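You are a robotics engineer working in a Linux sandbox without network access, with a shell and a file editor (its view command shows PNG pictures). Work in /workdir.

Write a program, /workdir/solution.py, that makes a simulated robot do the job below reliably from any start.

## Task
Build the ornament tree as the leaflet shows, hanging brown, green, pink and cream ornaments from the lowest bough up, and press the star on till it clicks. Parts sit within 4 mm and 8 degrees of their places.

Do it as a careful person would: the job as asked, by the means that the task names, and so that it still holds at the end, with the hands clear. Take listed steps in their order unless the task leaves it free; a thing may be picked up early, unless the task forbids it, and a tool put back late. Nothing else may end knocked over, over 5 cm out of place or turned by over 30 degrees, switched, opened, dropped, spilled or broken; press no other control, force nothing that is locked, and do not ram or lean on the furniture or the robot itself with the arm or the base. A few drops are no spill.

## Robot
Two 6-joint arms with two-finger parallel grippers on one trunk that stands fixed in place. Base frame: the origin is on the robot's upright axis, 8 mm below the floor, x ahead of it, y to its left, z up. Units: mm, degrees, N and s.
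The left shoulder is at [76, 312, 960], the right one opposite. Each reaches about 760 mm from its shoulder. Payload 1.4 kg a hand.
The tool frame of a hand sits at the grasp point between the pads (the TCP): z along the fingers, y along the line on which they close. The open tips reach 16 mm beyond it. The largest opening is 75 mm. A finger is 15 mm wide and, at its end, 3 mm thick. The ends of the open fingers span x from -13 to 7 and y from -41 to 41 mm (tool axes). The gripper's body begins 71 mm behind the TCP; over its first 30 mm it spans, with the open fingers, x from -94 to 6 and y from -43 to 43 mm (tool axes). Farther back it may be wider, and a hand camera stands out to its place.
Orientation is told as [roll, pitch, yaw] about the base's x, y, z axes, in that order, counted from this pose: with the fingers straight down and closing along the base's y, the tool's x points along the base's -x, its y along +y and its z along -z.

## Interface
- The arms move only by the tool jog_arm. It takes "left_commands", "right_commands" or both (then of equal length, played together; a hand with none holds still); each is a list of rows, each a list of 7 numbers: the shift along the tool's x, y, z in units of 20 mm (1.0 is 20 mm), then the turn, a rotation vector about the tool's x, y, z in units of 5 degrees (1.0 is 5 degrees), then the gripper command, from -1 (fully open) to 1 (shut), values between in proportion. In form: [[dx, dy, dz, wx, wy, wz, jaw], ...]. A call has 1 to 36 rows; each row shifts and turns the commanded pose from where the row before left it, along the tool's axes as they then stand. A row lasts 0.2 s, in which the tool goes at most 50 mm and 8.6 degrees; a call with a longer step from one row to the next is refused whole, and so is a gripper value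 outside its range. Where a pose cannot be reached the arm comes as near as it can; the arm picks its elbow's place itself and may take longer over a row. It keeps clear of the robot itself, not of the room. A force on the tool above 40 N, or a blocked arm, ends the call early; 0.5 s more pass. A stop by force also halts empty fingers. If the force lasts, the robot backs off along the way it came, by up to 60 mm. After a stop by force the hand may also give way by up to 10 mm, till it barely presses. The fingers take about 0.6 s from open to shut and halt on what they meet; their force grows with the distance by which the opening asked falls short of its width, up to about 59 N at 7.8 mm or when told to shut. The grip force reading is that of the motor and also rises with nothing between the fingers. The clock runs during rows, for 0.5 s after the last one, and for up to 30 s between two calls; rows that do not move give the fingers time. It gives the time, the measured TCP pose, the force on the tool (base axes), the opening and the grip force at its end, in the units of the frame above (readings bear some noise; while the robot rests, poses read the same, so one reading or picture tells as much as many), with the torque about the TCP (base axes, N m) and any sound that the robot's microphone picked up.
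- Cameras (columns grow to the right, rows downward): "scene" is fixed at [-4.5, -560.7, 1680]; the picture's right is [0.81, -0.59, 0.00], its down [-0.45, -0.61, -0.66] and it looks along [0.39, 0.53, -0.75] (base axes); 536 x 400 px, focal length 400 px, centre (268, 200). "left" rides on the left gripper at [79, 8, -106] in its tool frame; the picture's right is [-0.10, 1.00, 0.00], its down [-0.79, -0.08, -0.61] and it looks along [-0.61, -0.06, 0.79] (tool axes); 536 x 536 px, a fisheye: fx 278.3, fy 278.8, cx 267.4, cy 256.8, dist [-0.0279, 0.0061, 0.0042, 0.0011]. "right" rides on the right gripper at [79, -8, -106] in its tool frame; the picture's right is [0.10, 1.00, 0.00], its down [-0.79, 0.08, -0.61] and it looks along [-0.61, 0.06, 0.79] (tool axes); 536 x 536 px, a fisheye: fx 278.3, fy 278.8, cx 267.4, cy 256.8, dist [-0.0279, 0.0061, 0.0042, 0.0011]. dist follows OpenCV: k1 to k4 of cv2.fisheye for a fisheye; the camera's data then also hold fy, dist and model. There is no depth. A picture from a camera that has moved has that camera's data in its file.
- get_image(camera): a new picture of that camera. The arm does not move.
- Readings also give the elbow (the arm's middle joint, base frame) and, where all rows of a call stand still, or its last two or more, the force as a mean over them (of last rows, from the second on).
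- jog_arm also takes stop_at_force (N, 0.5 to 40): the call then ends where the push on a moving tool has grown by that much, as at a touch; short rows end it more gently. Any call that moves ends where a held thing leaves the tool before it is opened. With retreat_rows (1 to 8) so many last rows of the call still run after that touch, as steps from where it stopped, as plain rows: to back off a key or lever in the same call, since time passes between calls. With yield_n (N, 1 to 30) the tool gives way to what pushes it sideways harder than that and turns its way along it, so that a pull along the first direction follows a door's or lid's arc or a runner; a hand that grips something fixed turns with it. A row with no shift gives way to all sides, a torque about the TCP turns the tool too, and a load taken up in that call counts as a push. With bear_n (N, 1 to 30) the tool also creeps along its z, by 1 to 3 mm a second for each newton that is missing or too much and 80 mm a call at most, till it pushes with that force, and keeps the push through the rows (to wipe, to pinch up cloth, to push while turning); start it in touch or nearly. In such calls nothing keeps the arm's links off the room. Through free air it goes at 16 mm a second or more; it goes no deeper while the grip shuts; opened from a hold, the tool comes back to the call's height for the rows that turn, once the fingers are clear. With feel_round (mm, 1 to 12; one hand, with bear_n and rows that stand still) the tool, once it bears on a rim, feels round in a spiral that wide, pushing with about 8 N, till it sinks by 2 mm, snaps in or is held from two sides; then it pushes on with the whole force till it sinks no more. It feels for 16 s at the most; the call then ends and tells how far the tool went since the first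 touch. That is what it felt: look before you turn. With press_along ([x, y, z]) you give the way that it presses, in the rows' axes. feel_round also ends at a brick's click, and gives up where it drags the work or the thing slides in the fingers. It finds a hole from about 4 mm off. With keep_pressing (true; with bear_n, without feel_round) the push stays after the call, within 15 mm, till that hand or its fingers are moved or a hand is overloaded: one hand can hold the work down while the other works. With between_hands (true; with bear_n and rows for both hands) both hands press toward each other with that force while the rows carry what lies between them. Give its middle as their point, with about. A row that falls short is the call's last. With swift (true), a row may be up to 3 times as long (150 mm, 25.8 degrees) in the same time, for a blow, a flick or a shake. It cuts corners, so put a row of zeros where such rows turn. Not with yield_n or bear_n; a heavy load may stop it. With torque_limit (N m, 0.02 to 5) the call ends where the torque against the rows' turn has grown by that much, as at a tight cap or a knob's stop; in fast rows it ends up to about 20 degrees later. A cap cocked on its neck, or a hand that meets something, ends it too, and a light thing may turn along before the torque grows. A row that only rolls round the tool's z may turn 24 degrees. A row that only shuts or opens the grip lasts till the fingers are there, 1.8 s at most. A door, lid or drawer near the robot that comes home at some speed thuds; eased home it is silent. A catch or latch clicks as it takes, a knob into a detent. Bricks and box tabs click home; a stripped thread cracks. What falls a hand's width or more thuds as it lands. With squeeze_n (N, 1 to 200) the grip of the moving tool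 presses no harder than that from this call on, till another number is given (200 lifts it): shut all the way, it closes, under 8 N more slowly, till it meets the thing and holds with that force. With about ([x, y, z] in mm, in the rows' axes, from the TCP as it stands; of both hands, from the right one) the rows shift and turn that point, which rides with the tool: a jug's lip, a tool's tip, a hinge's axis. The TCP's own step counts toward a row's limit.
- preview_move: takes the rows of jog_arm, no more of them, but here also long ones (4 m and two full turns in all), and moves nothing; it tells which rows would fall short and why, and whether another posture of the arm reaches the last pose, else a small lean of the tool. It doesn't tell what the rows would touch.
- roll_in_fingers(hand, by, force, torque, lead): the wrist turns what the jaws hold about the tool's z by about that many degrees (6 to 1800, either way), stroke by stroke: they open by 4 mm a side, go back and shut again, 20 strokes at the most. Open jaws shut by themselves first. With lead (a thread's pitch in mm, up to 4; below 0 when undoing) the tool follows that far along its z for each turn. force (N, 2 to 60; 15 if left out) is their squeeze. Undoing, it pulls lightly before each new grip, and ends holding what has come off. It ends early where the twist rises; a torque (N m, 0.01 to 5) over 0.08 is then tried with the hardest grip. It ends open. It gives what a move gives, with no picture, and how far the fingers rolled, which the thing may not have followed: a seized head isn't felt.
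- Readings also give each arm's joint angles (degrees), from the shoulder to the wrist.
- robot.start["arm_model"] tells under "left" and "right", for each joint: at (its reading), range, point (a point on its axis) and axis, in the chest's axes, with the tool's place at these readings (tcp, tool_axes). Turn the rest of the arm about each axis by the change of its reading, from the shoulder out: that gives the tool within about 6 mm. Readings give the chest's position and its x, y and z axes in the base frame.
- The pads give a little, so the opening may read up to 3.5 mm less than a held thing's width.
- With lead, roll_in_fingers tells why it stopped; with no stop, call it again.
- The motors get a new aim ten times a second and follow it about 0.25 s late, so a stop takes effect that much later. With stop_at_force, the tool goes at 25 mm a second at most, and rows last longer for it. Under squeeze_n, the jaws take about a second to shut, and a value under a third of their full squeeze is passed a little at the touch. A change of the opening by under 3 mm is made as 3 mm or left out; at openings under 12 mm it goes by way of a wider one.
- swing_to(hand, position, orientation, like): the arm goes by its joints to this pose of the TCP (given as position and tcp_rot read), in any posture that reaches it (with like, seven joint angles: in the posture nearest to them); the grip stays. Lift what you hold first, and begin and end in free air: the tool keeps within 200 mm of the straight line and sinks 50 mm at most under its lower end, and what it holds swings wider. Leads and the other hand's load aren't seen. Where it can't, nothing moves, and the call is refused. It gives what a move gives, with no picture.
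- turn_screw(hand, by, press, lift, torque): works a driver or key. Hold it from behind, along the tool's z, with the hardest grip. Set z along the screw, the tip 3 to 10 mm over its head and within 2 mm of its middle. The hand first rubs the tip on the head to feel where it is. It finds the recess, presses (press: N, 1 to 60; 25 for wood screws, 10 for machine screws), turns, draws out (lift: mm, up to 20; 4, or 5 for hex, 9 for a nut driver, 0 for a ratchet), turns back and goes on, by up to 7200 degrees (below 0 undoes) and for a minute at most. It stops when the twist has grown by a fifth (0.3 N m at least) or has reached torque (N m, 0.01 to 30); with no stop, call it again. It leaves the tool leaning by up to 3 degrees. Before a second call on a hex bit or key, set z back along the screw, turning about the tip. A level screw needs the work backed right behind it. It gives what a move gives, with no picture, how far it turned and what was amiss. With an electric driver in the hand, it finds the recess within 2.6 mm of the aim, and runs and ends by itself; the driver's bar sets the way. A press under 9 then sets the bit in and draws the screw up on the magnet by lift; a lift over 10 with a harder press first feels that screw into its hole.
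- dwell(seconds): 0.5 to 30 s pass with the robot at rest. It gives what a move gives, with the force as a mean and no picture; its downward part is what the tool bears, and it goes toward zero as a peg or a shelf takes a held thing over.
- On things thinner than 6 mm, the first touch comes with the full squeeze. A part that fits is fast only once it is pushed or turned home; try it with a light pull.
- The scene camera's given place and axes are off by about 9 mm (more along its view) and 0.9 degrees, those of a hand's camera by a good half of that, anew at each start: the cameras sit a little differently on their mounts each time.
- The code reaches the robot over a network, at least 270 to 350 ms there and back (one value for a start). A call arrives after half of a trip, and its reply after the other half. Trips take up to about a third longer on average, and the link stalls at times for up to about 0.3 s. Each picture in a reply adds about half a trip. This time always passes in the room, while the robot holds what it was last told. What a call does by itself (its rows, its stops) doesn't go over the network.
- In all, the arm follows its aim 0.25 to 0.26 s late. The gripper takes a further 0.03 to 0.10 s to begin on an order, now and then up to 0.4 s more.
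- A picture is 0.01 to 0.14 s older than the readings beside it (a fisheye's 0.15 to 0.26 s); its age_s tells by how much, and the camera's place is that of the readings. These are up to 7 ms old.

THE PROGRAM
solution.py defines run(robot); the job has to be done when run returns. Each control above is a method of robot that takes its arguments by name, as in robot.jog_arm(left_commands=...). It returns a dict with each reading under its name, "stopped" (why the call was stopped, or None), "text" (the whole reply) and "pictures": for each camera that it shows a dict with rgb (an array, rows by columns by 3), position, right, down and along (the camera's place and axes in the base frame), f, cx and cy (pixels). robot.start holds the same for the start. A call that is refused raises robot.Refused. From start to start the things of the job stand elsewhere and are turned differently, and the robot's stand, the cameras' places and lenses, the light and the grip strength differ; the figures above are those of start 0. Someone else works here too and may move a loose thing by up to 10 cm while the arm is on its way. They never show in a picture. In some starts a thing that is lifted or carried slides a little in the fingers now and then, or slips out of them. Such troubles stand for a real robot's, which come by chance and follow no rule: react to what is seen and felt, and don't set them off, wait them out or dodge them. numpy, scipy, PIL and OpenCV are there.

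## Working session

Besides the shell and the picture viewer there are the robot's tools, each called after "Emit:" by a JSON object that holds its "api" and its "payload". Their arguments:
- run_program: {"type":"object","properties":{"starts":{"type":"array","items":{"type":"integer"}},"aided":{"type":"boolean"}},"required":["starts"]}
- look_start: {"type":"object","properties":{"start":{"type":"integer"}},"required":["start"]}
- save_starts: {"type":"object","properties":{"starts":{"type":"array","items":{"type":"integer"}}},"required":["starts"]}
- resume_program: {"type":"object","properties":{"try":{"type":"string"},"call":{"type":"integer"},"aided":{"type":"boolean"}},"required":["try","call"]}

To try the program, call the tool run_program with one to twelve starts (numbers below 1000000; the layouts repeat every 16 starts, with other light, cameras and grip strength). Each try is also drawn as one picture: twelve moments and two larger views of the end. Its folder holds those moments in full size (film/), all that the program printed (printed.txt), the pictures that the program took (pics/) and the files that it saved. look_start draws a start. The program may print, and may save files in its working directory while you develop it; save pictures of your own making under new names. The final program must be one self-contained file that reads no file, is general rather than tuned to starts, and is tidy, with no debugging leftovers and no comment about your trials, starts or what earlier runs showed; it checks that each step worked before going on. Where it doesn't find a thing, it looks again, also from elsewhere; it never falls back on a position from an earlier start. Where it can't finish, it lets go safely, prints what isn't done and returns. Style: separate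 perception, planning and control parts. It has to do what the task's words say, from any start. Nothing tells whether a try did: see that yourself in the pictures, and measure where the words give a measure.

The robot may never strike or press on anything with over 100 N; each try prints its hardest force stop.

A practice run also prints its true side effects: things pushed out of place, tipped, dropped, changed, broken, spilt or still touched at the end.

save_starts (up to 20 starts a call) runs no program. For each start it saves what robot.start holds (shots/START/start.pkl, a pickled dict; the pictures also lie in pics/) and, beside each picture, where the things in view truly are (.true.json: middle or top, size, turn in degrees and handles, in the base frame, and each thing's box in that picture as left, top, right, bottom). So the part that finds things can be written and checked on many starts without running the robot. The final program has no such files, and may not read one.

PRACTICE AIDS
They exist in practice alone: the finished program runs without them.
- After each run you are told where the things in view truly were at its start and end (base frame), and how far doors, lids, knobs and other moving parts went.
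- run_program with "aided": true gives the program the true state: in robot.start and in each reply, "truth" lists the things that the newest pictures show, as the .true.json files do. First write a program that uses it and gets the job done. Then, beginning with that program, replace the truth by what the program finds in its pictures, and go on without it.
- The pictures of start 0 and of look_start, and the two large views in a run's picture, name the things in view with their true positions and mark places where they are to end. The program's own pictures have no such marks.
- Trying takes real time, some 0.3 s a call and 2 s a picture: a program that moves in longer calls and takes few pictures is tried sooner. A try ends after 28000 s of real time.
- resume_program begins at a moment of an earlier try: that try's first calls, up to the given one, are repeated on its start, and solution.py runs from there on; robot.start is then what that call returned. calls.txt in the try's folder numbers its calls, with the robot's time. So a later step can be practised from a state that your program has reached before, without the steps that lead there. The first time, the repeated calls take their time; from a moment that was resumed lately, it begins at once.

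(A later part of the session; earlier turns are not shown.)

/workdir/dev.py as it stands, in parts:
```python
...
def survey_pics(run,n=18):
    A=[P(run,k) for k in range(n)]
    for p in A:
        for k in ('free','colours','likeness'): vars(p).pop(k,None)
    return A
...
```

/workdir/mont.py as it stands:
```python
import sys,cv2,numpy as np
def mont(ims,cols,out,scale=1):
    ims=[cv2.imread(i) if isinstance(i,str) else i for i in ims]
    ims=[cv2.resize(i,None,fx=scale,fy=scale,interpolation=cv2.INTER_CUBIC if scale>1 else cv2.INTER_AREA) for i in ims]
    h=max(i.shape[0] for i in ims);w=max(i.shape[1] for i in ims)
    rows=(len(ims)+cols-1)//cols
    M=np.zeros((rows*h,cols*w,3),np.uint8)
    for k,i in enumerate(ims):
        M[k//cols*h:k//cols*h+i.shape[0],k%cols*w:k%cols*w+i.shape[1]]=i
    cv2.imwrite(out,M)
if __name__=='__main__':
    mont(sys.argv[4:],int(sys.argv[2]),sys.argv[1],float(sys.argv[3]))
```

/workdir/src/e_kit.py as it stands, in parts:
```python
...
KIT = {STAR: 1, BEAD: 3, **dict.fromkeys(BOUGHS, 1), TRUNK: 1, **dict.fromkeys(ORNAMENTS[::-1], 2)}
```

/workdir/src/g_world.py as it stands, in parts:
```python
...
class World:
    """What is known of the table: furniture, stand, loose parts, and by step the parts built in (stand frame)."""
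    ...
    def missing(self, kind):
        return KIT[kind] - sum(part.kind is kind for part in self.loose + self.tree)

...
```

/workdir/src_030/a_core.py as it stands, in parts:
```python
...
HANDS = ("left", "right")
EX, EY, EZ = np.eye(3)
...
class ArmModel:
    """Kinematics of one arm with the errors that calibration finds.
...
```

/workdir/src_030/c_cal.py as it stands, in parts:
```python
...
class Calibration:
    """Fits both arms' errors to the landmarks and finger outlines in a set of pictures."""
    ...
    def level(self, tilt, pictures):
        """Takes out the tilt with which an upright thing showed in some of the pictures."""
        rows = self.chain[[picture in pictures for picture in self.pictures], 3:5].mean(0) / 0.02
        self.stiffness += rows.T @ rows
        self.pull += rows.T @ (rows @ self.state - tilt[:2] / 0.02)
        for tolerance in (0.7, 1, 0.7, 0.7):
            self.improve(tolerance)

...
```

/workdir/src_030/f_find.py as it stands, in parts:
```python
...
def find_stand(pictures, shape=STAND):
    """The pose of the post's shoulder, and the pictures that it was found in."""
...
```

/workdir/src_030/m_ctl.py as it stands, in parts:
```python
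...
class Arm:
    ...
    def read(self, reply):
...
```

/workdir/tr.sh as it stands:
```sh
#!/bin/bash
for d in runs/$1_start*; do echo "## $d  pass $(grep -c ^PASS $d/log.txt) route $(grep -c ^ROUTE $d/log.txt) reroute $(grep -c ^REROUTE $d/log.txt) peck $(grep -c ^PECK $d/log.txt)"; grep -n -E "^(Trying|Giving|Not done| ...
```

Emit:
{"api": "run_program", "payload": {"starts": [64,65,68,69,70,71,73,74,75,88,83,124]}}

```text
start 64: the program ran to its end; ended at 2433 s after 892 calls; force stops 0; side effects: none; picture: runs/032_start64/film.png
truly, at the start (base frame, mm): ornament tree stand middle [405.0, 221.0, 875.0], turned -66.0 degrees; turned trunk middle [399.0, -121.0, 797.0], turned 27.0 degrees; longest fir bough middle [478.0, 545.0, 780.0], turned -82.0 degrees; little brown paper ball middle [272.0, 59.0, 764.0], turned 88.0 degrees; little brown paper ball middle [353.0, -33.0, 803.0], turned 11.0 degrees; trunk bead middle [485.0, -151.0, 782.0], turned -78.0 degrees; long fir bough middle [416.0, 535.0, 780.0], turned -82.0 degrees; little green paper ball middle [647.0, -240.0, 764.0], turned -161.0 degrees; little green paper ball middle [323.0, -208.0, 759.0], turned 110.0 degrees; trunk bead middle [548.0, -137.0, 782.0], turned -78.0 degrees; short fir bough middle [354.0, 526.0, 780.0], turned -82.0 degrees; little pink paper drop middle [519.0, 35.0, 803.0], turned -78.0 degrees; little pink paper drop middle [535.0, -43.0, 803.0], turned -78.0 degrees; trunk bead middle [612.0, -124.0, 782.0], turned -78.0 degrees; shortest fir bough middle [283.0, 571.0, 780.0], turned -82.0 degrees; little cream paper drop middle [591.0, 51.0, 803.0], turned -78.0 degrees
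truly, at the end (base frame, mm): ornament tree stand middle [407.0, 220.0, 875.0], turned -64.0 degrees; turned trunk middle [406.0, 220.0, 801.0], turned 115.0 degrees; longest fir bough middle [407.0, 220.0, 841.0], turned -64.0 degrees; little brown paper ball middle [453.0, 121.0, 804.0], turned -65.0 degrees; little brown paper ball middle [360.0, 320.0, 804.0], turned -65.0 degrees; trunk bead middle [406.0, 220.0, 863.0], turned -65.0 degrees; long fir bough middle [407.0, 220.0, 888.0], turned -154.0 degrees; little green paper ball middle [323.0, 182.0, 851.0], turned 25.0 degrees; trunk bead middle [406.0, 220.0, 910.0], turned -64.0 degrees; short fir bough middle [407.0, 220.0, 935.0], turned 116.0 degrees; little pink paper drop middle [376.0, 286.0, 898.0], turned -65.0 degrees; little pink paper drop middle [439.0, 156.0, 898.0], turned -64.0 degrees; trunk bead middle [407.0, 220.0, 957.0], turned -65.0 degrees; shortest fir bough middle [407.0, 221.0, 982.0], turned -154.0 degrees; little cream paper drop middle [358.0, 196.0, 945.0], turned 25.0 degrees; little cream paper drop middle [455.0, 244.0, 945.0], turned 25.0 degrees

start 65: the program ran to its end; ended at 2456 s after 858 calls; force stops 0; side effects: none; picture: runs/032_start65/film.png
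truly, at the start (base frame, mm): ornament tree stand middle [566.0, -35.0, 871.0], turned 162.0 degrees; turned trunk middle [492.0, -495.0, 759.0], turned 160.0 degrees; longest fir bough middle [658.0, 286.0, 776.0], turned -106.0 degrees; little brown paper ball middle [389.0, -462.0, 760.0], turned 173.0 degrees; little brown paper ball middle [370.0, -263.0, 799.0], turned 91.0 degrees; trunk bead middle [394.0, -341.0, 778.0], turned -108.0 degrees; long fir bough middle [597.0, 304.0, 776.0], turned -106.0 degrees; little green paper ball middle [446.0, -174.0, 799.0], turned -108.0 degrees; little green paper ball middle [319.0, -438.0, 761.0], turned 17.0 degrees; trunk bead middle [455.0, -361.0, 778.0], turned -108.0 degrees; short fir bough middle [537.0, 321.0, 776.0], turned -106.0 degrees; little pink paper drop middle [517.0, -197.0, 799.0], turned -108.0 degrees; little pink paper drop middle [492.0, -273.0, 799.0], turned -108.0 degrees; trunk bead middle [517.0, -381.0, 778.0], turned -108.0 degrees; shortest fir bough middle [492.0, 392.0, 776.0], turned -106.0 degrees; little cream paper drop middle [587.0, -220.0, 799.0], turned -108.0 degrees
truly, at the end (base frame, mm): ornament tree stand middle [564.0, -32.0, 871.0], turned 160.0 degrees; turned trunk middle [564.0, -31.0, 797.0], turned -110.0 degrees; longest fir bough middle [564.0, -32.0, 837.0], turned -20.0 degrees; little brown paper ball middle [668.0, -68.0, 800.0], turned 165.0 degrees; little brown paper ball middle [461.0, 7.0, 800.0], turned 159.0 degrees; trunk bead middle [564.0, -32.0, 953.0], turned -110.0 degrees; long fir bough middle [564.0, -32.0, 884.0], turned -110.0 degrees; little green paper ball middle [532.0, -118.0, 847.0], turned -111.0 degrees; little green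 paper ball middle [597.0, 54.0, 847.0], turned -111.0 degrees; trunk bead middle [564.0, -32.0, 859.0], turned -109.0 degrees; short fir bough middle [564.0, -32.0, 931.0], turned -20.0 degrees; little pink paper drop middle [497.0, -6.0, 894.0], turned 159.0 degrees; little pink paper drop middle [632.0, -55.0, 894.0], turned -18.0 degrees; trunk bead middle [564.0, -32.0, 906.0], turned -110.0 degrees; shortest fir bough middle [564.0, -32.0, 978.0], turned 70.0 degrees; little cream paper drop middle [547.0, -83.0, 941.0], turned -109.0 degrees

start 68: the program did not end by itself; ended at 113 s after 52 calls; force stops 0; side effects: none; picture: runs/032_start68/film.png
truly, at the start (base frame, mm): ornament tree stand middle [373.0, 350.0, 859.0], turned 177.0 degrees; turned trunk middle [347.0, -126.0, 781.0], turned -90.0 degrees; longest fir bough middle [395.0, 662.0, 764.0], turned -73.0 degrees; little brown paper ball middle [356.0, 152.0, 749.0], turned 37.0 degrees; little brown paper ball middle [351.0, -69.0, 787.0], turned 90.0 degrees; trunk bead middle [412.0, -126.0, 766.0], turned -90.0 degrees; long fir bough middle [335.0, 643.0, 764.0], turned -73.0 degrees; little green paper ball middle [357.0, -247.0, 749.0], turned -8.0 degrees; little green paper ball middle [410.0, -31.0, 787.0], turned -90.0 degrees; trunk bead middle [477.0, -126.0, 766.0], turned -90.0 degrees; short fir bough middle [275.0, 625.0, 764.0], turned -73.0 degrees; little pink paper drop middle [484.0, 49.0, 787.0], turned -90.0 degrees; little pink paper drop middle [484.0, -31.0, 787.0], turned -90.0 degrees; trunk bead middle [542.0, -126.0, 766.0], turned -90.0 degrees; shortest fir bough middle [199.0, 658.0, 764.0], turned -73.0 degrees; little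 cream paper drop middle [558.0, 49.0, 787.0], turned -90.0 degrees
truly, at the end (base frame, mm): ornament tree stand middle [373.0, 350.0, 859.0], turned 177.0 degrees; turned trunk middle [347.0, -126.0, 781.0], turned -90.0 degrees; longest fir bough middle [395.0, 662.0, 764.0], turned -73.0 degrees; little brown paper ball middle [356.0, 152.0, 749.0], turned 37.0 degrees; little brown paper ball middle [351.0, -69.0, 787.0], turned 90.0 degrees; trunk bead middle [412.0, -126.0, 766.0], turned -90.0 degrees; long fir bough middle [335.0, 643.0, 764.0], turned -73.0 degrees; little green paper ball middle [357.0, -247.0, 749.0], turned -8.0 degrees; little green paper ball middle [410.0, -31.0, 787.0], turned -90.0 degrees; trunk bead middle [477.0, -126.0, 766.0], turned -90.0 degrees; short fir bough middle [275.0, 625.0, 764.0], turned -73.0 degrees; little pink paper drop middle [484.0, 49.0, 787.0], turned -90.0 degrees; little pink paper drop middle [484.0, -31.0, 787.0], turned -90.0 degrees; trunk bead middle [542.0, -126.0, 766.0], turned -90.0 degrees; shortest fir bough middle [199.0, 658.0, 764.0], turned -73.0 degrees; little cream paper drop middle [558.0, 49.0, 787.0], turned -90.0 degrees

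start 69: the program ran to its end; ended at 2570 s after 881 calls; force stops 0; side effects: none; picture: runs/032_start69/film.png
truly, at the start (base frame, mm): ornament tree stand middle [397.0, 195.0, 872.0], turned -174.0 degrees; turned trunk middle [209.0, -298.0, 760.0], turned 168.0 degrees; longest fir bough middle [522.0, 454.0, 776.0], turned -98.0 degrees; little brown paper ball middle [293.0, 8.0, 800.0], turned 116.0 degrees; little brown paper ball middle [258.0, -174.0, 800.0], turned -167.0 degrees; trunk bead middle [317.0, -217.0, 779.0], turned -101.0 degrees; long fir bough middle [460.0, 463.0, 776.0], turned -98.0 degrees; little green paper ball middle [349.0, -45.0, 800.0], turned -101.0 degrees; little green paper ball middle [334.0, -123.0, 800.0], turned -101.0 degrees; trunk bead middle [381.0, -229.0, 779.0], turned -101.0 degrees; short fir bough middle [398.0, 472.0, 776.0], turned -98.0 degrees; little pink paper drop middle [422.0, -59.0, 800.0], turned -101.0 degrees; little pink paper drop middle [406.0, -137.0, 800.0], turned -101.0 degrees; trunk bead middle [445.0, -242.0, 779.0], turned -101.0 degrees; shortest fir bough middle [344.0, 536.0, 776.0], turned -98.0 degrees; little cream paper drop middle [495.0, -73.0, 800.0], turned -101.0 degrees
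truly, at the end (base frame, mm): ornament tree stand middle [393.0, 189.0, 872.0], turned -176.0 degrees; turned trunk middle [393.0, 189.0, 798.0], turned -177.0 degrees; longest fir bough middle [393.0, 189.0, 837.0], turned 94.0 degrees; little brown paper ball middle [387.0, 299.0, 800.0], turned 93.0 degrees; little brown paper ball middle [401.0, 79.0, 800.0], turned 94.0 degrees; trunk bead middle [393.0, 189.0, 860.0], turned -86.0 degrees; long fir bough middle [393.0, 189.0, 884.0], turned -178.0 degrees; little green paper ball middle [301.0, 185.0, 847.0], turned 3.0 degrees; little green paper ball middle [485.0, 193.0, 847.0], turned 3.0 degrees; trunk bead middle [393.0, 189.0, 907.0], turned -86.0 degrees; short fir bough middle [393.0, 189.0, 931.0], turned -86.0 degrees; little pink paper drop middle [387.0, 261.0, 894.0], turned -86.0 degrees; little pink paper drop middle [399.0, 117.0, 894.0], turned -86.0 degrees; trunk bead middle [393.0, 189.0, 954.0], turned -86.0 degrees; shortest fir bough middle [393.0, 189.0, 978.0], turned -176.0 degrees; little cream paper drop middle [339.0, 185.0, 941.0], turned 5.0 degrees

start 70: the program ran to its end; ended at 2992 s after 1014 calls; force stops 0; side effects: fir paper20 broken; picture: runs/032_start70/film.png
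truly, at the start (base frame, mm): ornament tree stand middle [476.0, 217.0, 878.0], turned 113.0 degrees; turned trunk middle [481.0, -160.0, 800.0], turned -92.0 degrees; longest fir bough middle [549.0, 489.0, 782.0], turned -93.0 degrees; little brown paper ball middle [401.0, 63.0, 767.0], turned 19.0 degrees; little brown paper ball middle [406.0, -217.0, 805.0], turned -36.0 degrees; trunk bead middle [487.0, -212.0, 785.0], turned -77.0 degrees; long fir bough middle [486.0, 493.0, 782.0], turned -93.0 degrees; little green paper ball middle [447.0, -41.0, 805.0], turned -77.0 degrees; little green paper ball middle [630.0, -298.0, 767.0], turned -140.0 degrees; trunk bead middle [551.0, -198.0, 785.0], turned -77.0 degrees; short fir bough middle [423.0, 496.0, 782.0], turned -93.0 degrees; little pink paper drop middle [519.0, -25.0, 806.0], turned -77.0 degrees; little pink paper drop middle [537.0, -103.0, 806.0], turned -77.0 degrees; trunk bead middle [614.0, -183.0, 785.0], turned -77.0 degrees; shortest fir bough middle [363.0, 555.0, 782.0], turned -93.0 degrees; little cream paper drop middle [591.0, -9.0, 806.0], turned -77.0 degrees
truly, at the end (base frame, mm): ornament tree stand middle [477.0, 219.0, 878.0], turned 111.0 degrees; turned trunk middle [478.0, 219.0, 804.0], turned -71.0 degrees; longest fir bough middle [478.0, 220.0, 843.0], turned 111.0 degrees; little brown paper ball middle [518.0, 117.0, 806.0], turned -68.0 degrees; little brown paper ball middle [437.0, 323.0, 807.0], turned -108.0 degrees; trunk bead middle [477.0, 220.0, 959.0], turned -69.0 degrees; long fir bough middle [477.0, 220.0, 890.0], turned 21.0 degrees; little green paper ball middle [391.0, 188.0, 853.0], turned 20.0 degrees; little green paper ball middle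 [564.0, 251.0, 853.0], turned 13.0 degrees; trunk bead middle [477.0, 220.0, 866.0], turned 21.0 degrees; short fir bough middle [478.0, 220.0, 937.0], turned 111.0 degrees; little pink paper drop middle [503.0, 152.0, 900.0], turned 114.0 degrees; little pink paper drop middle [452.0, 287.0, 900.0], turned -69.0 degrees; trunk bead middle [477.0, 219.0, 912.0], turned -69.0 degrees; shortest fir bough middle [477.0, 219.0, 984.0], turned -159.0 degrees; little cream paper drop middle [428.0, 199.0, 947.0], turned 22.0 degrees

start 71: the program ran to its end; ended at 2497 s after 866 calls; force stops 0; side effects: none; picture: runs/032_start71/film.png
truly, at the start (base frame, mm): ornament tree stand middle [522.0, 140.0, 875.0], turned 168.0 degrees; turned trunk middle [335.0, -225.0, 797.0], turned 108.0 degrees; longest fir bough middle [551.0, 508.0, 780.0], turned -85.0 degrees; little brown paper ball middle [352.0, 76.0, 764.0], turned -3.0 degrees; little brown paper ball middle [340.0, -161.0, 803.0], turned 99.0 degrees; trunk bead middle [431.0, -215.0, 782.0], turned -94.0 degrees; long fir bough middle [489.0, 503.0, 780.0], turned -85.0 degrees; little green paper ball middle [441.0, -41.0, 803.0], turned -94.0 degrees; little green paper ball middle [435.0, -120.0, 803.0], turned -94.0 degrees; trunk bead middle [496.0, -220.0, 782.0], turned -94.0 degrees; short fir bough middle [426.0, 497.0, 780.0], turned -85.0 degrees; little pink paper drop middle [515.0, -46.0, 803.0], turned -94.0 degrees; little pink paper drop middle [509.0, -126.0, 803.0], turned -94.0 degrees; trunk bead middle [560.0, -225.0, 782.0], turned -94.0 degrees; shortest fir bough middle [358.0, 547.0, 780.0], turned -85.0 degrees; little cream paper drop middle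 [589.0, -51.0, 803.0], turned -94.0 degrees
truly, at the end (base frame, mm): ornament tree stand middle [524.0, 141.0, 875.0], turned 165.0 degrees; turned trunk middle [524.0, 142.0, 801.0], turned 75.0 degrees; longest fir bough middle [524.0, 141.0, 841.0], turned 75.0 degrees; little brown paper ball middle [551.0, 248.0, 804.0], turned 77.0 degrees; little brown paper ball middle [494.0, 36.0, 804.0], turned 74.0 degrees; trunk bead middle [524.0, 141.0, 957.0], turned -105.0 degrees; long fir bough middle [524.0, 141.0, 888.0], turned -14.0 degrees; little green paper ball middle [435.0, 164.0, 851.0], turned -14.0 degrees; little green paper ball middle [613.0, 121.0, 851.0], turned -14.0 degrees; trunk bead middle [524.0, 141.0, 863.0], turned -105.0 degrees; short fir bough middle [524.0, 141.0, 935.0], turned 75.0 degrees; little pink paper drop middle [506.0, 72.0, 898.0], turned -104.0 degrees; little pink paper drop middle [543.0, 211.0, 898.0], turned -102.0 degrees; trunk bead middle [524.0, 141.0, 910.0], turned -105.0 degrees; shortest fir bough middle [524.0, 141.0, 982.0], turned 165.0 degrees; little cream paper drop middle [472.0, 156.0, 945.0], turned -14.0 degrees

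start 73: the program ran to its end; ended at 2345 s after 856 calls; force stops 0; side effects: none; picture: runs/032_start73/film.png
truly, at the start (base frame, mm): ornament tree stand middle [449.0, 33.0, 871.0], turned 133.0 degrees; turned trunk middle [266.0, -350.0, 793.0], turned -62.0 degrees; longest fir bough middle [571.0, 321.0, 776.0], turned -99.0 degrees; little brown paper ball middle [306.0, -171.0, 799.0], turned -125.0 degrees; little brown paper ball middle [273.0, -249.0, 799.0], turned 93.0 degrees; trunk bead middle [348.0, -387.0, 778.0], turned -92.0 degrees; long fir bough middle [509.0, 331.0, 776.0], turned -99.0 degrees; little green paper ball middle [423.0, -100.0, 761.0], turned -150.0 degrees; little green paper ball middle [349.0, -292.0, 799.0], turned -92.0 degrees; trunk bead middle [413.0, -390.0, 778.0], turned -92.0 degrees; short fir bough middle [446.0, 341.0, 776.0], turned -99.0 degrees; little pink paper drop middle [426.0, -215.0, 799.0], turned -92.0 degrees; little pink paper drop middle [423.0, -295.0, 799.0], turned -92.0 degrees; trunk bead middle [477.0, -392.0, 778.0], turned -92.0 degrees; shortest fir bough middle [393.0, 406.0, 776.0], turned -99.0 degrees; little cream paper drop middle [500.0, -218.0, 799.0], turned -92.0 degrees
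truly, at the end (base frame, mm): ornament tree stand middle [470.0, 88.0, 871.0], turned 136.0 degrees; turned trunk middle [470.0, 88.0, 797.0], turned -43.0 degrees; longest fir bough middle [471.0, 88.0, 837.0], turned -133.0 degrees; little brown paper ball middle [396.0, 8.0, 800.0], turned -133.0 degrees; little brown paper ball middle [547.0, 167.0, 800.0], turned 46.0 degrees; trunk bead middle [471.0, 89.0, 953.0], turned 47.0 degrees; long fir bough middle [471.0, 88.0, 883.0], turned 136.0 degrees; little green paper ball middle [538.0, 26.0, 846.0], turned 137.0 degrees; little green paper ball middle [405.0, 153.0, 846.0], turned -44.0 degrees; trunk bead middle [470.0, 89.0, 906.0], turned -43.0 degrees; short fir bough middle [471.0, 88.0, 930.0], turned 46.0 degrees; little pink paper drop middle [422.0, 36.0, 893.0], turned 47.0 degrees; little pink paper drop middle [521.0, 140.0, 893.0], turned 46.0 degrees; trunk bead middle [470.0, 88.0, 859.0], turned -134.0 degrees; shortest fir bough middle [471.0, 88.0, 977.0], turned 136.0 degrees; little cream paper drop middle [431.0, 125.0, 940.0], turned -44.0 degrees

start 74: the program ran to its end; ended at 2502 s after 846 calls; force stops 0; side effects: none; picture: runs/032_start74/film.png
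truly, at the start (base frame, mm): ornament tree stand middle [477.0, 200.0, 860.0], turned -149.0 degrees; turned trunk middle [355.0, -174.0, 782.0], turned -125.0 degrees; longest fir bough middle [546.0, 535.0, 764.0], turned -96.0 degrees; little brown paper ball middle [374.0, -30.0, 787.0], turned -88.0 degrees; little brown paper ball middle [376.0, -110.0, 787.0], turned -88.0 degrees; trunk bead middle [455.0, -203.0, 767.0], turned -88.0 degrees; long fir bough middle [484.0, 541.0, 764.0], turned -96.0 degrees; little green paper ball middle [388.0, 83.0, 749.0], turned -35.0 degrees; little green paper ball middle [450.0, -108.0, 787.0], turned -88.0 degrees; trunk bead middle [520.0, -201.0, 767.0], turned -88.0 degrees; short fir bough middle [421.0, 547.0, 764.0], turned -96.0 degrees; little pink paper drop middle [522.0, -26.0, 788.0], turned -88.0 degrees; little pink paper drop middle [524.0, -106.0, 788.0], turned -88.0 degrees; trunk bead middle [585.0, -199.0, 767.0], turned -88.0 degrees; shortest fir bough middle [364.0, 608.0, 764.0], turned -96.0 degrees; little cream paper drop middle [596.0, -23.0, 788.0], turned -88.0 degrees
truly, at the end (base frame, mm): ornament tree stand middle [418.0, 271.0, 860.0], turned -152.0 degrees; turned trunk middle [419.0, 271.0, 786.0], turned -61.0 degrees; longest fir bough middle [418.0, 271.0, 825.0], turned 28.0 degrees; little brown paper ball middle [321.0, 219.0, 788.0], turned 28.0 degrees; little brown paper ball middle [515.0, 324.0, 788.0], turned 29.0 degrees; trunk bead middle [418.0, 271.0, 848.0], turned -62.0 degrees; long fir bough middle [418.0, 271.0, 872.0], turned 117.0 degrees; little green paper ball middle [377.0, 353.0, 835.0], turned -63.0 degrees; little green paper ball middle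 [460.0, 189.0, 835.0], turned -64.0 degrees; trunk bead middle [419.0, 271.0, 941.0], turned -64.0 degrees; short fir bough middle [418.0, 271.0, 919.0], turned 28.0 degrees; little pink paper drop middle [355.0, 236.0, 882.0], turned 28.0 degrees; little pink paper drop middle [483.0, 303.0, 882.0], turned -153.0 degrees; trunk bead middle [419.0, 271.0, 894.0], turned -63.0 degrees; shortest fir bough middle [418.0, 271.0, 966.0], turned 118.0 degrees; little cream paper drop middle [392.0, 318.0, 929.0], turned -62.0 degrees

start 75: the program ran to its end; ended at 2980 s after 1016 calls; force stops 0; side effects: none; picture: runs/032_start75/film.png
truly, at the start (base frame, mm): ornament tree stand middle [411.0, 59.0, 873.0], turned -111.0 degrees; turned trunk middle [331.0, -269.0, 795.0], turned -59.0 degrees; longest fir bough middle [560.0, 374.0, 778.0], turned -85.0 degrees; little brown paper ball middle [361.0, -109.0, 801.0], turned -91.0 degrees; little brown paper ball middle [359.0, -189.0, 801.0], turned -91.0 degrees; trunk bead middle [433.0, -286.0, 780.0], turned -91.0 degrees; long fir bough middle [497.0, 369.0, 778.0], turned -85.0 degrees; little green paper ball middle [435.0, -111.0, 801.0], turned -91.0 degrees; little green paper ball middle [371.0, -394.0, 763.0], turned 32.0 degrees; trunk bead middle [498.0, -287.0, 780.0], turned -91.0 degrees; short fir bough middle [434.0, 364.0, 778.0], turned -85.0 degrees; little pink paper drop middle [509.0, -112.0, 801.0], turned -91.0 degrees; little pink paper drop middle [507.0, -192.0, 801.0], turned -91.0 degrees; trunk bead middle [563.0, -288.0, 780.0], turned -91.0 degrees; shortest fir bough middle [367.0, 413.0, 778.0], turned -85.0 degrees; little cream paper drop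 middle [583.0, -113.0, 801.0], turned -91.0 degrees
truly, at the end (base frame, mm): ornament tree stand middle [411.0, 63.0, 873.0], turned -111.0 degrees; turned trunk middle [411.0, 63.0, 799.0], turned -112.0 degrees; longest fir bough middle [411.0, 63.0, 839.0], turned 159.0 degrees; little brown paper ball middle [308.0, 102.0, 802.0], turned 159.0 degrees; little brown paper ball middle [514.0, 24.0, 802.0], turned 159.0 degrees; trunk bead middle [411.0, 63.0, 861.0], turned -23.0 degrees; long fir bough middle [411.0, 63.0, 886.0], turned 69.0 degrees; little green paper ball middle [379.0, -23.0, 849.0], turned -110.0 degrees; little green paper ball middle [445.0, 148.0, 849.0], turned -112.0 degrees; trunk bead middle [411.0, 63.0, 908.0], turned -112.0 degrees; short fir bough middle [411.0, 63.0, 933.0], turned 159.0 degrees; little pink paper drop middle [344.0, 90.0, 896.0], turned 158.0 degrees; little pink paper drop middle [478.0, 36.0, 896.0], turned -15.0 degrees; trunk bead middle [411.0, 63.0, 955.0], turned -111.0 degrees; shortest fir bough middle [411.0, 63.0, 980.0], turned 69.0 degrees; little cream paper drop middle [392.0, 13.0, 943.0], turned -113.0 degrees

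start 88: the program ran to its end; ended at 2599 s after 871 calls; force stops 0; side effects: none; picture: runs/032_start88/film.png
truly, at the start (base frame, mm): ornament tree stand middle [339.0, 218.0, 864.0], turned -167.0 degrees; turned trunk middle [195.0, -119.0, 786.0], turned -102.0 degrees; longest fir bough middle [505.0, 538.0, 768.0], turned -95.0 degrees; little brown paper ball middle [248.0, 121.0, 753.0], turned 130.0 degrees; little brown paper ball middle [213.0, -63.0, 791.0], turned -113.0 degrees; trunk bead middle [246.0, -180.0, 771.0], turned -113.0 degrees; long fir bough middle [443.0, 543.0, 768.0], turned -95.0 degrees; little green paper ball middle [312.0, -18.0, 791.0], turned -113.0 degrees; little green paper ball middle [281.0, -91.0, 791.0], turned -113.0 degrees; trunk bead middle [306.0, -205.0, 771.0], turned -113.0 degrees; short fir bough middle [380.0, 549.0, 768.0], turned -95.0 degrees; little pink paper drop middle [380.0, -46.0, 792.0], turned -113.0 degrees; little pink paper drop middle [350.0, -120.0, 792.0], turned -113.0 degrees; trunk bead middle [366.0, -230.0, 771.0], turned -113.0 degrees; shortest fir bough middle [322.0, 609.0, 768.0], turned -95.0 degrees; little cream paper drop middle [449.0, -75.0, 792.0], turned -113.0 degrees
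truly, at the end (base frame, mm): ornament tree stand middle [344.0, 218.0, 864.0], turned -161.0 degrees; turned trunk middle [344.0, 218.0, 790.0], turned 19.0 degrees; longest fir bough middle [344.0, 218.0, 829.0], turned -161.0 degrees; little brown paper ball middle [448.0, 252.0, 792.0], turned -162.0 degrees; little brown paper ball middle [240.0, 181.0, 792.0], turned 20.0 degrees; trunk bead middle [344.0, 218.0, 852.0], turned -161.0 degrees; long fir bough middle [344.0, 218.0, 876.0], turned -70.0 degrees; little green paper ball middle [314.0, 305.0, 839.0], turned -71.0 degrees; little green paper ball middle [373.0, 131.0, 839.0], turned -71.0 degrees; trunk bead middle [344.0, 218.0, 898.0], turned -68.0 degrees; short fir bough middle [344.0, 218.0, 923.0], turned -160.0 degrees; little pink paper drop middle [276.0, 192.0, 886.0], turned 20.0 degrees; little pink paper drop middle [412.0, 241.0, 886.0], turned -161.0 degrees; trunk bead middle [344.0, 218.0, 945.0], turned -71.0 degrees; shortest fir bough middle [344.0, 218.0, 970.0], turned 110.0 degrees; little cream paper drop middle [325.0, 268.0, 933.0], turned -69.0 degrees

start 83: the program ran to its end; ended at 2194 s after 786 calls; force stops 0; side effects: none; picture: runs/032_start83/film.png
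truly, at the start (base frame, mm): ornament tree stand middle [447.0, 13.0, 878.0], turned -107.0 degrees; turned trunk middle [231.0, -440.0, 766.0], turned 158.0 degrees; longest fir bough middle [643.0, 262.0, 783.0], turned -99.0 degrees; little brown paper ball middle [321.0, -139.0, 806.0], turned -83.0 degrees; little brown paper ball middle [300.0, -256.0, 806.0], turned -109.0 degrees; trunk bead middle [340.0, -371.0, 785.0], turned -109.0 degrees; long fir bough middle [581.0, 272.0, 783.0], turned -99.0 degrees; little green paper ball middle [397.0, -205.0, 806.0], turned -109.0 degrees; little green paper ball middle [370.0, -280.0, 806.0], turned -109.0 degrees; trunk bead middle [401.0, -392.0, 785.0], turned -109.0 degrees; short fir bough middle [518.0, 282.0, 783.0], turned -99.0 degrees; little pink paper drop middle [466.0, -230.0, 806.0], turned -109.0 degrees; little pink paper drop middle [440.0, -305.0, 806.0], turned -109.0 degrees; trunk bead middle [463.0, -414.0, 785.0], turned -109.0 degrees; shortest fir bough middle [465.0, 347.0, 783.0], turned -99.0 degrees; little cream paper drop middle [536.0, -254.0, 806.0], turned -109.0 degrees
truly, at the end (base frame, mm): ornament tree stand middle [448.0, 16.0, 878.0], turned -110.0 degrees; turned trunk middle [448.0, 16.0, 804.0], turned 71.0 degrees; longest fir bough middle [448.0, 16.0, 844.0], turned -20.0 degrees; little brown paper ball middle [345.0, 54.0, 807.0], turned 160.0 degrees; little brown paper ball middle [552.0, -19.0, 807.0], turned 161.0 degrees; trunk bead middle [448.0, 16.0, 866.0], turned -110.0 degrees; long fir bough middle [448.0, 16.0, 891.0], turned 70.0 degrees; little green paper ball middle [418.0, -71.0, 854.0], turned -108.0 degrees; little green paper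 ball middle [480.0, 103.0, 854.0], turned -109.0 degrees; trunk bead middle [448.0, 16.0, 913.0], turned -110.0 degrees; short fir bough middle [448.0, 16.0, 938.0], turned 160.0 degrees; little pink paper drop middle [381.0, 42.0, 901.0], turned 160.0 degrees; little pink paper drop middle [516.0, -7.0, 901.0], turned 160.0 degrees; trunk bead middle [448.0, 16.0, 960.0], turned -110.0 degrees; shortest fir bough middle [448.0, 16.0, 985.0], turned 70.0 degrees; little cream paper drop middle [431.0, -35.0, 948.0], turned -111.0 degrees

start 124: the program ran to its end; ended at 2354 s after 814 calls; force stops 0; side effects: none; picture: runs/032_start124/film.png
truly, at the start (base frame, mm): ornament tree stand middle [562.0, 130.0, 859.0], turned -110.0 degrees; turned trunk middle [449.0, -336.0, 747.0], turned 1.0 degrees; longest fir bough middle [637.0, 520.0, 764.0], turned -80.0 degrees; little brown paper ball middle [368.0, -56.0, 787.0], turned -89.0 degrees; little brown paper ball middle [369.0, -136.0, 787.0], turned -89.0 degrees; trunk bead middle [446.0, -230.0, 766.0], turned -89.0 degrees; long fir bough middle [574.0, 509.0, 764.0], turned -80.0 degrees; little green paper ball middle [374.0, -271.0, 787.0], turned 130.0 degrees; little green paper ball middle [443.0, -135.0, 787.0], turned -89.0 degrees; trunk bead middle [511.0, -229.0, 766.0], turned -89.0 degrees; short fir bough middle [512.0, 498.0, 764.0], turned -80.0 degrees; little pink paper drop middle [516.0, -54.0, 787.0], turned -89.0 degrees; little pink paper drop middle [517.0, -134.0, 787.0], turned -89.0 degrees; trunk bead middle [576.0, -229.0, 766.0], turned -89.0 degrees; shortest fir bough middle [441.0, 542.0, 764.0], turned -80.0 degrees; little cream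 paper drop middle [590.0, -53.0, 787.0], turned -89.0 degrees
truly, at the end (base frame, mm): ornament tree stand middle [559.0, 137.0, 859.0], turned -114.0 degrees; turned trunk middle [559.0, 137.0, 785.0], turned 156.0 degrees; longest fir bough middle [559.0, 137.0, 825.0], turned 66.0 degrees; little brown paper ball middle [516.0, 36.0, 788.0], turned -113.0 degrees; little brown paper ball middle [605.0, 237.0, 788.0], turned -115.0 degrees; trunk bead middle [559.0, 137.0, 941.0], turned -114.0 degrees; long fir bough middle [559.0, 137.0, 872.0], turned -24.0 degrees; little green paper ball middle [644.0, 102.0, 835.0], turned 157.0 degrees; little green paper ball middle [474.0, 173.0, 835.0], turned -23.0 degrees; trunk bead middle [559.0, 137.0, 894.0], turned -113.0 degrees; short fir bough middle [559.0, 137.0, 919.0], turned 66.0 degrees; little pink paper drop middle [531.0, 71.0, 882.0], turned -113.0 degrees; little pink paper drop middle [589.0, 203.0, 882.0], turned -114.0 degrees; trunk bead middle [559.0, 137.0, 847.0], turned -114.0 degrees; shortest fir bough middle [559.0, 137.0, 966.0], turned -23.0 degrees; little cream paper drop middle [510.0, 159.0, 929.0], turned -24.0 degrees
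```

```bash
cd /workdir; ./tr.sh 032; ls runs/032_start68 | tr '\n' ' '; tail -n 5 runs/032_start68/log.txt | cut -c1-200; cat runs/032_start68/watchdog.txt runs/032_start68/printed.txt | head -30
```

```text
## runs/032_start124  pass 11 route 18 reroute 1 peck 0
1130:Trying again: the star did not go onto the post.
1214:REVIEW 17 [-24.6 -23.9 -23.8 -23.9] -24.5
1215:The tree is complete.
## runs/032_start64  pass 12 route 17 reroute 2 peck 0
207:Trying again: the longest bough did not go over the pin.
1121:!!2145 l n7 [363.9 410.5 813.5]  F [ 1. 0. -3.] w 0.0 stopped in row 5 (left hand): the held thing left the tool; the commanded pose is now the measured one
1122:Trying again: the star slipped out of the left hand.
1269:REVIEW 17 [26.7 26.5 26.1 26.2] 26.7
1270:The tree is complete.
## runs/032_start65  pass 17 route 18 reroute 2 peck 0
1277:REVIEW 17 [-19.8 -20.4 -19.7 -20.4] -19.9
1278:The tree is complete.
## runs/032_start68  pass 0 route 0 reroute 0 peck 0
## runs/032_start69  pass 11 route 20 reroute 3 peck 0
251:Trying again: the longest bough did not go onto the post.
272:Trying again: found no grasp in which to place the longest bough.
1053:!!2110 r n7 [ 485.7 -145.3 817.4]  F [ 2. -1. -2.] w 32.8 stopped in row 6 (right hand): the held thing left the tool; the commanded pose is now the measured one
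1054:Trying again: the cream drop slipped out of the right hand.
1282:REVIEW 17 [3.8 2.4 3.8 4.5] 3.8
1283:The tree is complete.
## runs/032_start70  pass 17 route 20 reroute 5 peck 0
162:Trying again: the longest bough did not go onto the post.
747:!!1537 l n35 [396.1 311.9 924.5]  F [ 1. -0. -0.] w 20.8 heard: thud stopped in row 20 (left hand): the held thing left the tool; the commanded pose is now the measured one
748:Trying again: the pink drop slipped out of the left hand.
784:Trying again: found no way to take the pink drop from where it lay.
839:SHOVE -inf [-42.69 -7.48 0. ]
840:SHOVE -inf [-27.86 31.6 0. ]
841:Trying again: found no way to take the pink drop from where it lay.
847:SHOVE -inf [54.63 65.07 0. ]
848:SHOVE -inf [-28.67 50.39 0. ]
849:Trying again: found no way to take the pink drop from where it lay.
855:SHOVE -inf [ 73.4 -97.01 0. ]
856:SHOVE -inf [-95.45 -16.03 0. ]
857:Trying again: found no way to take the pink drop from where it lay.
911:!!1919 r n1 [ 447.9 61. 1116.4]  F [-0. -0. -2.] w 55.0 heard: crack
1145:!!2381 l n1 [470.8 -74.3 998.5]  F [ 0. -0. -1.] w 55.5 heard: thud stopped in row 1 (right hand): the held thing left the tool; the commanded pose is now the measured one
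1151:Trying again: the cream drop slipped out of the right hand.
1437:REVIEW 17 [19.8 19.5 19.9 20. ] 19.6
1438:The tree is complete.
## runs/032_start71  pass 12 route 18 reroute 1 peck 0
1246:REVIEW 17 [-15.3 -13.8 -15. -15.2] -15.5
1247:The tree is complete.
## runs/032_start73  pass 7 route 18 reroute 0 peck 0
103:!!309 r n35 [ 353.3 -333.9 876.1]  F [1. 1. 0.] w 0.0 stopped in row 5 (right hand): the held thing left the tool; the commanded pose is now the measured one
104:Trying again: the trunk slipped out of the right hand.
1111:Trying again: the star did not go onto the post.
1192:REVIEW 17 [-43. -43.4 -42.9 -43.8] -43.4
1193:The tree is complete.
## runs/032_start74  pass 10 route 19 reroute 2 peck 0
75:Trying again: the place of the trunk is not to be seen.
569:Trying again: the bead is no longer where it was.
775:Trying again: the pink drop is no longer where it was.
1227:REVIEW 17 [29.1 27.4 27.7 27.6] 27.9
1228:NUDGE longest bough 1.5
1284:REVIEW 17 [28.1 27. 27.7 27.2] 27.6
1285:The tree is complete.
## runs/032_start75  pass 13 route 20 reroute 3 peck 0
326:Trying again: the brown ball slipped out of the right hand.
1134:Trying again: found no way to place the star.
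1188:Trying again: found no way to place the star.
1244:Trying again: the star did not go onto the post.
1266:Trying again: found no way to place the star.
1282:Trying again: found no way to place the star.
1411:REVIEW 17 [-21.2 -20.1 -20.7 -20.6] -20.8
1412:The tree is complete.
## runs/032_start83  pass 11 route 17 reroute 2 peck 0
1170:REVIEW 17 [-20.5 -20.8 -20.7 -20.9] -20.1
1171:The tree is complete.
## runs/032_start88  pass 10 route 20 reroute 1 peck 0
361:Trying again: the brown ball is not to be seen in the fingers.
394:Trying again: the brown ball is not to be seen in the fingers.
995:Trying again: the shortest bough did not go onto the post.
1248:REVIEW 17 [21.4 19.2 19. 19.7] 21.8
1249:NUDGE longest bough 1.9
1303:REVIEW 17 [18.3 17.1 17.8 17.6] 19.8
1304:NUDGE long bough -2.4
1361:REVIEW 17 [19. 19.5 20.4 20. ] 22.3
1362:The tree is complete.
calls.txt film film.png log.txt p0.pkl p1.pkl p10.pkl p11.pkl p12.pkl p13.pkl p14.pkl p15.pkl p16.pkl p17.pkl p18.pkl p19.pkl p2.pkl p20.pkl p21.pkl p3.pkl p4.pkl p5.pkl p6.pkl p7.pkl p8.pkl p9.pkl pics printed.txt solution.py watchdog.txt   108 r n11  [ 428.1   14.2 1083.6] lead [-0.  -0.2  0.8 -0.1 -0.2  0.1] F [ 2.  1. -1.] w 74.9 
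  113 r n17  [ 221.  -430.9 1102.4] lead [-0.2 -0.2  0.1  0.2  0.2  0. ] F [2. 0. 2.] w 74.9 
   rivals [0.92 0.92 0.92] [ 0.6 -0.4 -7.3  0.9  0.4 87.3]
LINKS 385
   rivals [0.92 0.92 0.92] [ 0.   1.5 -6.3  0.1 -0.  87.7]
```

```bash
cd /workdir && ls -la --time-style=full-iso runs/032_start68/{log.txt,watchdog.txt,printed.txt,p0.pkl,p21.pkl,film.png} runs/032_start64/{p21.pkl,p22.pkl}; grep -h "^SURVEY" runs/032_*/log.txt; grep -h -m1 "^=====" runs/032_*/log.txt; cat src/f_find.py
```

```text
-rw-r--r-- 1 agent agent  863241 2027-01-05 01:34:04.164092154 +0000 runs/032_start64/p21.pkl
-rw-r--r-- 1 agent agent  863240 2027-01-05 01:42:25.079711425 +0000 runs/032_start64/p22.pkl
-rw-r--r-- 1 agent agent 1341078 1970-01-01 00:00:00.000000000 +0000 runs/032_start68/film.png
-rw-r--r-- 1 agent agent    3064 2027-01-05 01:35:47.271536322 +0000 runs/032_start68/log.txt
-rw-r--r-- 1 agent agent  863240 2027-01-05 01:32:32.654764624 +0000 runs/032_start68/p0.pkl
-rw-r--r-- 1 agent agent  863241 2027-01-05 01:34:05.496383759 +0000 runs/032_start68/p21.pkl
-rw-r--r-- 1 agent agent       0 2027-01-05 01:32:18.802154662 +0000 runs/032_start68/printed.txt
-rw-r--r-- 1 agent agent       0 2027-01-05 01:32:18.927526361 +0000 runs/032_start68/watchdog.txt
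SURVEY 88 [567.9  130.68 966.92] {}
SURVEY 90 [402.98 226.6  987.08] {}
SURVEY 89 [564.44 -36.7  981.11] {}
SURVEY 80 [403.12 199.28 982.46] {}
SURVEY 86 [485.6  210.08 988.38] {}
SURVEY 87 [522.83 139.29 983.47] {}
SURVEY 85 [458.59  35.28 979.95] {}
SURVEY 83 [463.53 200.11 970.79] {}
SURVEY 91 [410.14  62.74 981.51] {}
SURVEY 88 [444.04  10.5  990.15] {}
SURVEY 81 [338.54 220.72 973.98] {}
===== trunk 157.2 90 01:42:42
===== trunk 155.7 92 01:42:37
===== trunk 62.3 91 01:42:53
===== trunk 156.3 83 01:41:34
===== trunk 159.7 88 01:43:04
===== trunk 156.7 89 01:43:03
===== trunk 271.7 94 01:44:28
===== trunk 156.0 84 01:42:45
===== trunk 174.0 92 01:43:15
===== trunk 153.9 91 01:41:12
===== trunk 154.8 83 01:42:52
# =============================================================================
# Perception: finding the stand, the furniture and the parts
# =============================================================================

CELL = 3.0


def plane_grid(centre, half, height):
    steps = [np.arange(-h, h + 1, CELL) + c for c, h in zip(centre, np.broadcast_to(half, 2))]
    return np.stack(np.meshgrid(*steps, [height], indexing="ij"), -1)[:, :, 0]


def votes(pictures, material, points):
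    """How well the pictures agree that these points show the material; near pictures count more."""
    total, weights = 0.0, 1e-9
    for picture in pictures:
        pixels = picture.project(points)
        weight = sample(picture.free, pixels) * (300 / np.maximum(norm(points - picture.eye), 200)) ** 3
        total, weights = total + weight * sample(picture.likeness[material], pixels) / 255, weights + weight
    return total / (weights + 0.1)


def showing(pictures, points, most):
    """The nearest pictures that have most of the points in view."""
    good = [picture for picture in pictures if sample(picture.free, picture.project(points)).mean() > 0.6]
    return sorted(good, key=lambda picture: norm(picture.eye - points.mean(0)))[:most]


def peaks(score, count, apart):
    tops = np.argwhere((score == ndimage.maximum_filter(score, round(2 * apart / CELL))) & (score > 0.04))
    return [tuple(top) for top in sorted(tops, key=lambda top: -score[tuple(top)])[:count]]


def find_stand(pictures, shape=STAND):
    """The pose of the post's shoulder, and the pictures that it was found in."""
    grid = plane_grid((450, 100), (350, 550), 750)
    disc = ndimage.gaussian_filter(votes(pictures, "walnut", grid), 35 / CELL)
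    post = sum(votes(pictures, "wood", grid + height * EZ) for height in (90, 130, 170, 210)) / 4
    for top in peaks(np.sqrt(disc * ndimage.gaussian_filter(post, 1)), 3, 40):
        start = frame(grid[top] + POST * EZ)
        views = showing(pictures, apply(start, np.linspace(0, -POST, 8)[:, None] * EZ), 10)
        guesses = [Guess(shape, raised(start, z) @ turn(EZ, yaw), (10, 10, 20, 2, 2, 20))
                   for z, yaw in zip(itertools.cycle((0, -8, 8)), range(0, 180, 10 if shape.wires else 60))]
        best = best_fit(guesses, views, 14)
        if best.support > 0.4:
            return best.pose, views
    raise Setback("the stand is not to be seen")


def find_table(pictures, height):
    grid = plane_grid((600, 150), (600, 950), height)
    green = ndimage.gaussian_filter(votes(pictures, "table", grid), 1)
    labels, _ = ndimage.label(ndimage.binary_opening(green > 0.35, iterations=2))
    large = np.bincount(labels.ravel())[labels] * (labels > 0) > 1000
    centre, size, yaw = cv2.minAreaRect(np.float32(grid[large][:, :2]))
    if size[0] > size[1]:
        size, yaw = size[::-1], yaw + 90
    return Block(frame([*centre, height - 150]) @ turn(EZ, wrap(yaw, 180)), np.array([*size, 300]) / 2)


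def find_boards(pictures, table, height):
    """The two boards on the table, the left one first."""
    grid = plane_grid((600, 150), (600, 950), height)
    wood = votes(pictures, "board", grid + BOARD * EZ) * (table.distance(grid) < 1)
    boards = []
    for _ in range(2):
        options = []
        for yaw in np.arange(-44.0, 45, 2):
            turning = cv2.getRotationMatrix2D(np.divide(wood.shape[::-1], 2), -yaw, 1)
            turned = cv2.warpAffine(wood, turning, wood.shape[::-1])
            score = cv2.blur(turned, (91, 95)) - 0.8 * cv2.blur(turned, (101, 105))
            _, best, _, cell = cv2.minMaxLoc(score)
            options.append((best, yaw, grid[0, 0, :2] + CELL * (cv2.invertAffineTransform(turning) @ [*cell, 1])[::-1]))
        _, yaw, centre = max(options, key=lambda option: option[0])
        start = frame([*centre, height + BOARD / 2]) @ turn(EZ, yaw)
        guess = Guess(Shape([Solid("board", mirrored(BOARD_HALF))]), start, (10, 10, 2, 0.3, 0.3, 4))
        fit([guess], showing(pictures, apply(start, circle(140, 8)), 6), 16)
        boards.append(Block(upright(guess.pose), BOARD_HALF))
        wood *= boards[-1].distance(grid) > 20
    return sorted(boards, key=lambda board: -board.pose[1, 3])


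def find_leaflet(cloud, table, height):
    """The leaflet as a slanted slab: the plane that holds most landmarks above the table."""
    points = cloud[(cloud[:, 2] > height + 25) & (table.distance(cloud - 350 * EZ) < 50)]
    if len(points) < 20:
        raise Setback("the leaflet is not to be seen")
    a, b, c = np.random.default_rng(0).choice(points, (3, 300))
    normals = unit(np.cross(b - a, c - a))
    on_plane = (abs(normals @ points.T - dot(normals, a)[:, None]) < 5) & (norm(normals) > 0.5)[:, None]
    points = points[on_plane[on_plane.sum(1).argmax()]]
    pose = frame(points.mean(0), axes_along(np.linalg.svd(points - points.mean(0))[2][2], EZ))
    low, high = np.percentile(apply(inverse(pose), points)[:, 1], [1, 99])
    foot, margin = (height - pose[2, 3]) / pose[2, 0], max(LEAFLET[0] - (high - low) - 15, 30)
    return box((foot, low - margin, -6), (foot + LEAFLET[1], high + margin, 6)).carried(pose)


class ColourMatch:
    """Tells how well the pictures' colours bear out poses of a part."""

    def __init__(self, kind, pictures):
        self.kind, self.pictures = kind, pictures

    def votes(self, material, points):
        return votes(self.pictures, material, points)

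    def __call__(self, poses):
        inside, outside = self.kind.probes
        beside, main, *others = (self.votes(material, apply(poses, points)).mean(-1)
                                 for material, points in ((self.kind.material, outside), *inside.items()))
        return np.maximum(main - 0.7 * beside, 0) * (1 + sum(others))

    def distinct(self, poses, count):
        match, chosen = self(poses), []
        for _ in range(count):
            chosen.append(poses[match.argmax()])
            match[np.einsum("aij,bij->ab", poses[:, :3, :3], (chosen[-1] @ self.kind.alike)[:, :3, :3]).max(1) > 2.8] -= 9
        return np.array(chosen)

    def breed(self, poses, mutation, count):
        """A few distinct poses that match well, bred from the given ones."""
        random, poses = np.random.default_rng(0), self.distinct(poses, 6)
        for step in (4, 3, 2, 1.5, 1):
            brood = nudged(poses[:, None], random.normal(0, step, (6, 40, 6)) * mutation * (np.arange(40) > 0)[:, None])
            poses = brood[np.arange(6), self(brood).argmax(1)]
        return self.distinct(poses, count)


class RingMatch(ColourMatch):
    """Goes by an ornament's ring alone."""

    def __call__(self, poses):
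        return self.votes("wire", apply(poses, self.kind.probes[0]["wire"])).mean(-1)


class ColourSpace(ColourMatch):
    """Keeps the votes for the space round a place on the table at hand."""

    def __init__(self, kind, pictures, place, floors):
        super().__init__(kind, pictures)
        size = norm(kind.corners).max()
        heights = np.arange(min(floors) - 6, max(floors) + min(2 * size, 82), CELL)
        grid = plane_grid(place[:2], size + 15, 0)[:, :, None] + heights[:, None] * EZ
        self.place, self.floors, self.origin = place, floors, grid[0, 0, 0]
        self.grids = {material: votes(pictures, material, grid) for material in kind.probes[0]}

    def votes(self, material, points):
        return ndimage.map_coordinates(self.grids[material], np.moveaxis((points - self.origin) / CELL, -1, 0), order=1)

    def resting(self, rests, count=700):
        """Likely poses of the part if it rests in the given way."""
        random = np.random.default_rng(0)
        places = np.column_stack([random.normal(self.place[:2], 6, (count, 2)), random.choice(self.floors, count)])
        poses = frame(places) @ turn(EZ, random.uniform(0, 360, count)) @ random.choice(raised(rests, -self.kind.lowest(rests)), count)
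        return self.breed(poses, [1, 1, 0.5, 0.7, 0.7, 2], 2)


def settle(kind, pictures, place, floors):
    """The best fit of a part that rests near a place, with its merit."""
    best, views = (0.0, None), showing(pictures, place + mirrored((15, 15, 10)), 6)
    if not views:
        return best
    space = ColourSpace(kind, views, place, floors)
    poses = np.concatenate([space.resting(rests) for rests in kind.rests])
    match = space(poses)
    for k in np.argsort(-match)[:np.count_nonzero(match > max(0.55 * match.max(), 0.08))]:
        guess = Guess(kind.shape, poses[k], (5, 5, 4, 8, 8, 12))
        fit([guess], views[:4], 5)
        merit = guess.merit * min(space(guess.pose) / 0.4, 1) ** 0.5
        best = max(best, (merit, guess), key=lambda option: option[0])
        if not 0.12 < best[0] < 0.85:
            break
    return best


def find_parts(kind, pictures, table, floors, taken, count):
    """Fits of a kind of part on the table, away from the blocks taken: (merit, guess), the best first."""
    scores, thickness = [], -kind.lowest(kind.rests).max()
    for floor in floors:
        grid = plane_grid((430, 100), (330, 720), floor + thickness)
        wanted = np.all([table.distance(grid - 100 * EZ) < 10] + [block.distance(grid) > 0 for block in taken], 0)
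        level = votes(pictures, kind.material, grid) ** 2 * wanted
        scores.append(ndimage.gaussian_filter(level, 9 / CELL) - ndimage.gaussian_filter(level, 26 / CELL))
    score = np.max(scores, 0)
    places = []
    for top in peaks(score, 20 if kind.family == "bough" else count, 22):
        labels, _ = ndimage.label(score > 0.4 * score[top])
        patch = grid[(labels == labels[top]) & (norm(grid - grid[top]) < (200 if kind.family == "bough" else 30))]
        if all(norm(patch.mean(0) - place) > 20 for place in places):
            places.append(patch.mean(0))
    found = [settle(kind, pictures, place, floors) for place in places[:count]]
    return sorted((option for option in found if option[1]), key=lambda option: -option[0])
```

```bash
cd /workdir && cat > t64.py <<'EOF'
exec(open('dev.py').read())
import resource
def mem(t): print(t,round(time.process_time()),resource.getrusage(0).ru_maxrss//1024,'MB',flush=True)
pictures=survey_pics(sys.argv[1],22);mem('load')
models={h:ArmModel(h) for h in HANDS}
c=Calibration(pictures,models);mem('cal')
stand,views=find_stand(pictures);mem('stand')
c.level(np.degrees(np.cross(EZ,stand[:3,2])),views);mem('level')
st=find_stand(pictures)[0]
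for n in ('find_table','find_leaflet','find_boards','find_parts'):
    def mk(n,f):
        def g(*a,**k):
            r=f(*a,**k);mem(n+' '+getattr(a[0],'name',''));return r
        return g
    globals()[n]=mk(n,globals()[n])
W=World(pictures,c.cloud,st);mem('world');print({k.name:W.missing(k) for k in KIT if W.missing(k)},W.table.half)
EOF
timeout 550 python3 t64.py 032_start68
```

```text
load 0 106 MB
cal 11 193 MB
stand 15 336 MB
level 15 365 MB
find_table  18 365 MB
find_leaflet  18 365 MB
find_boards  19 365 MB
find_parts star 23 366 MB
find_parts bead 25 366 MB
find_parts longest bough 29 383 MB
find_parts long bough 34 383 MB
find_parts short bough 38 383 MB
find_parts shortest bough 42 383 MB
find_parts trunk 44 383 MB
find_parts cream drop 49 383 MB
find_parts pink drop 52 383 MB
find_parts green ball 56 383 MB
find_parts brown ball 60 383 MB
world 60 383 MB
{} [398.14 601.38 150.  ]
```

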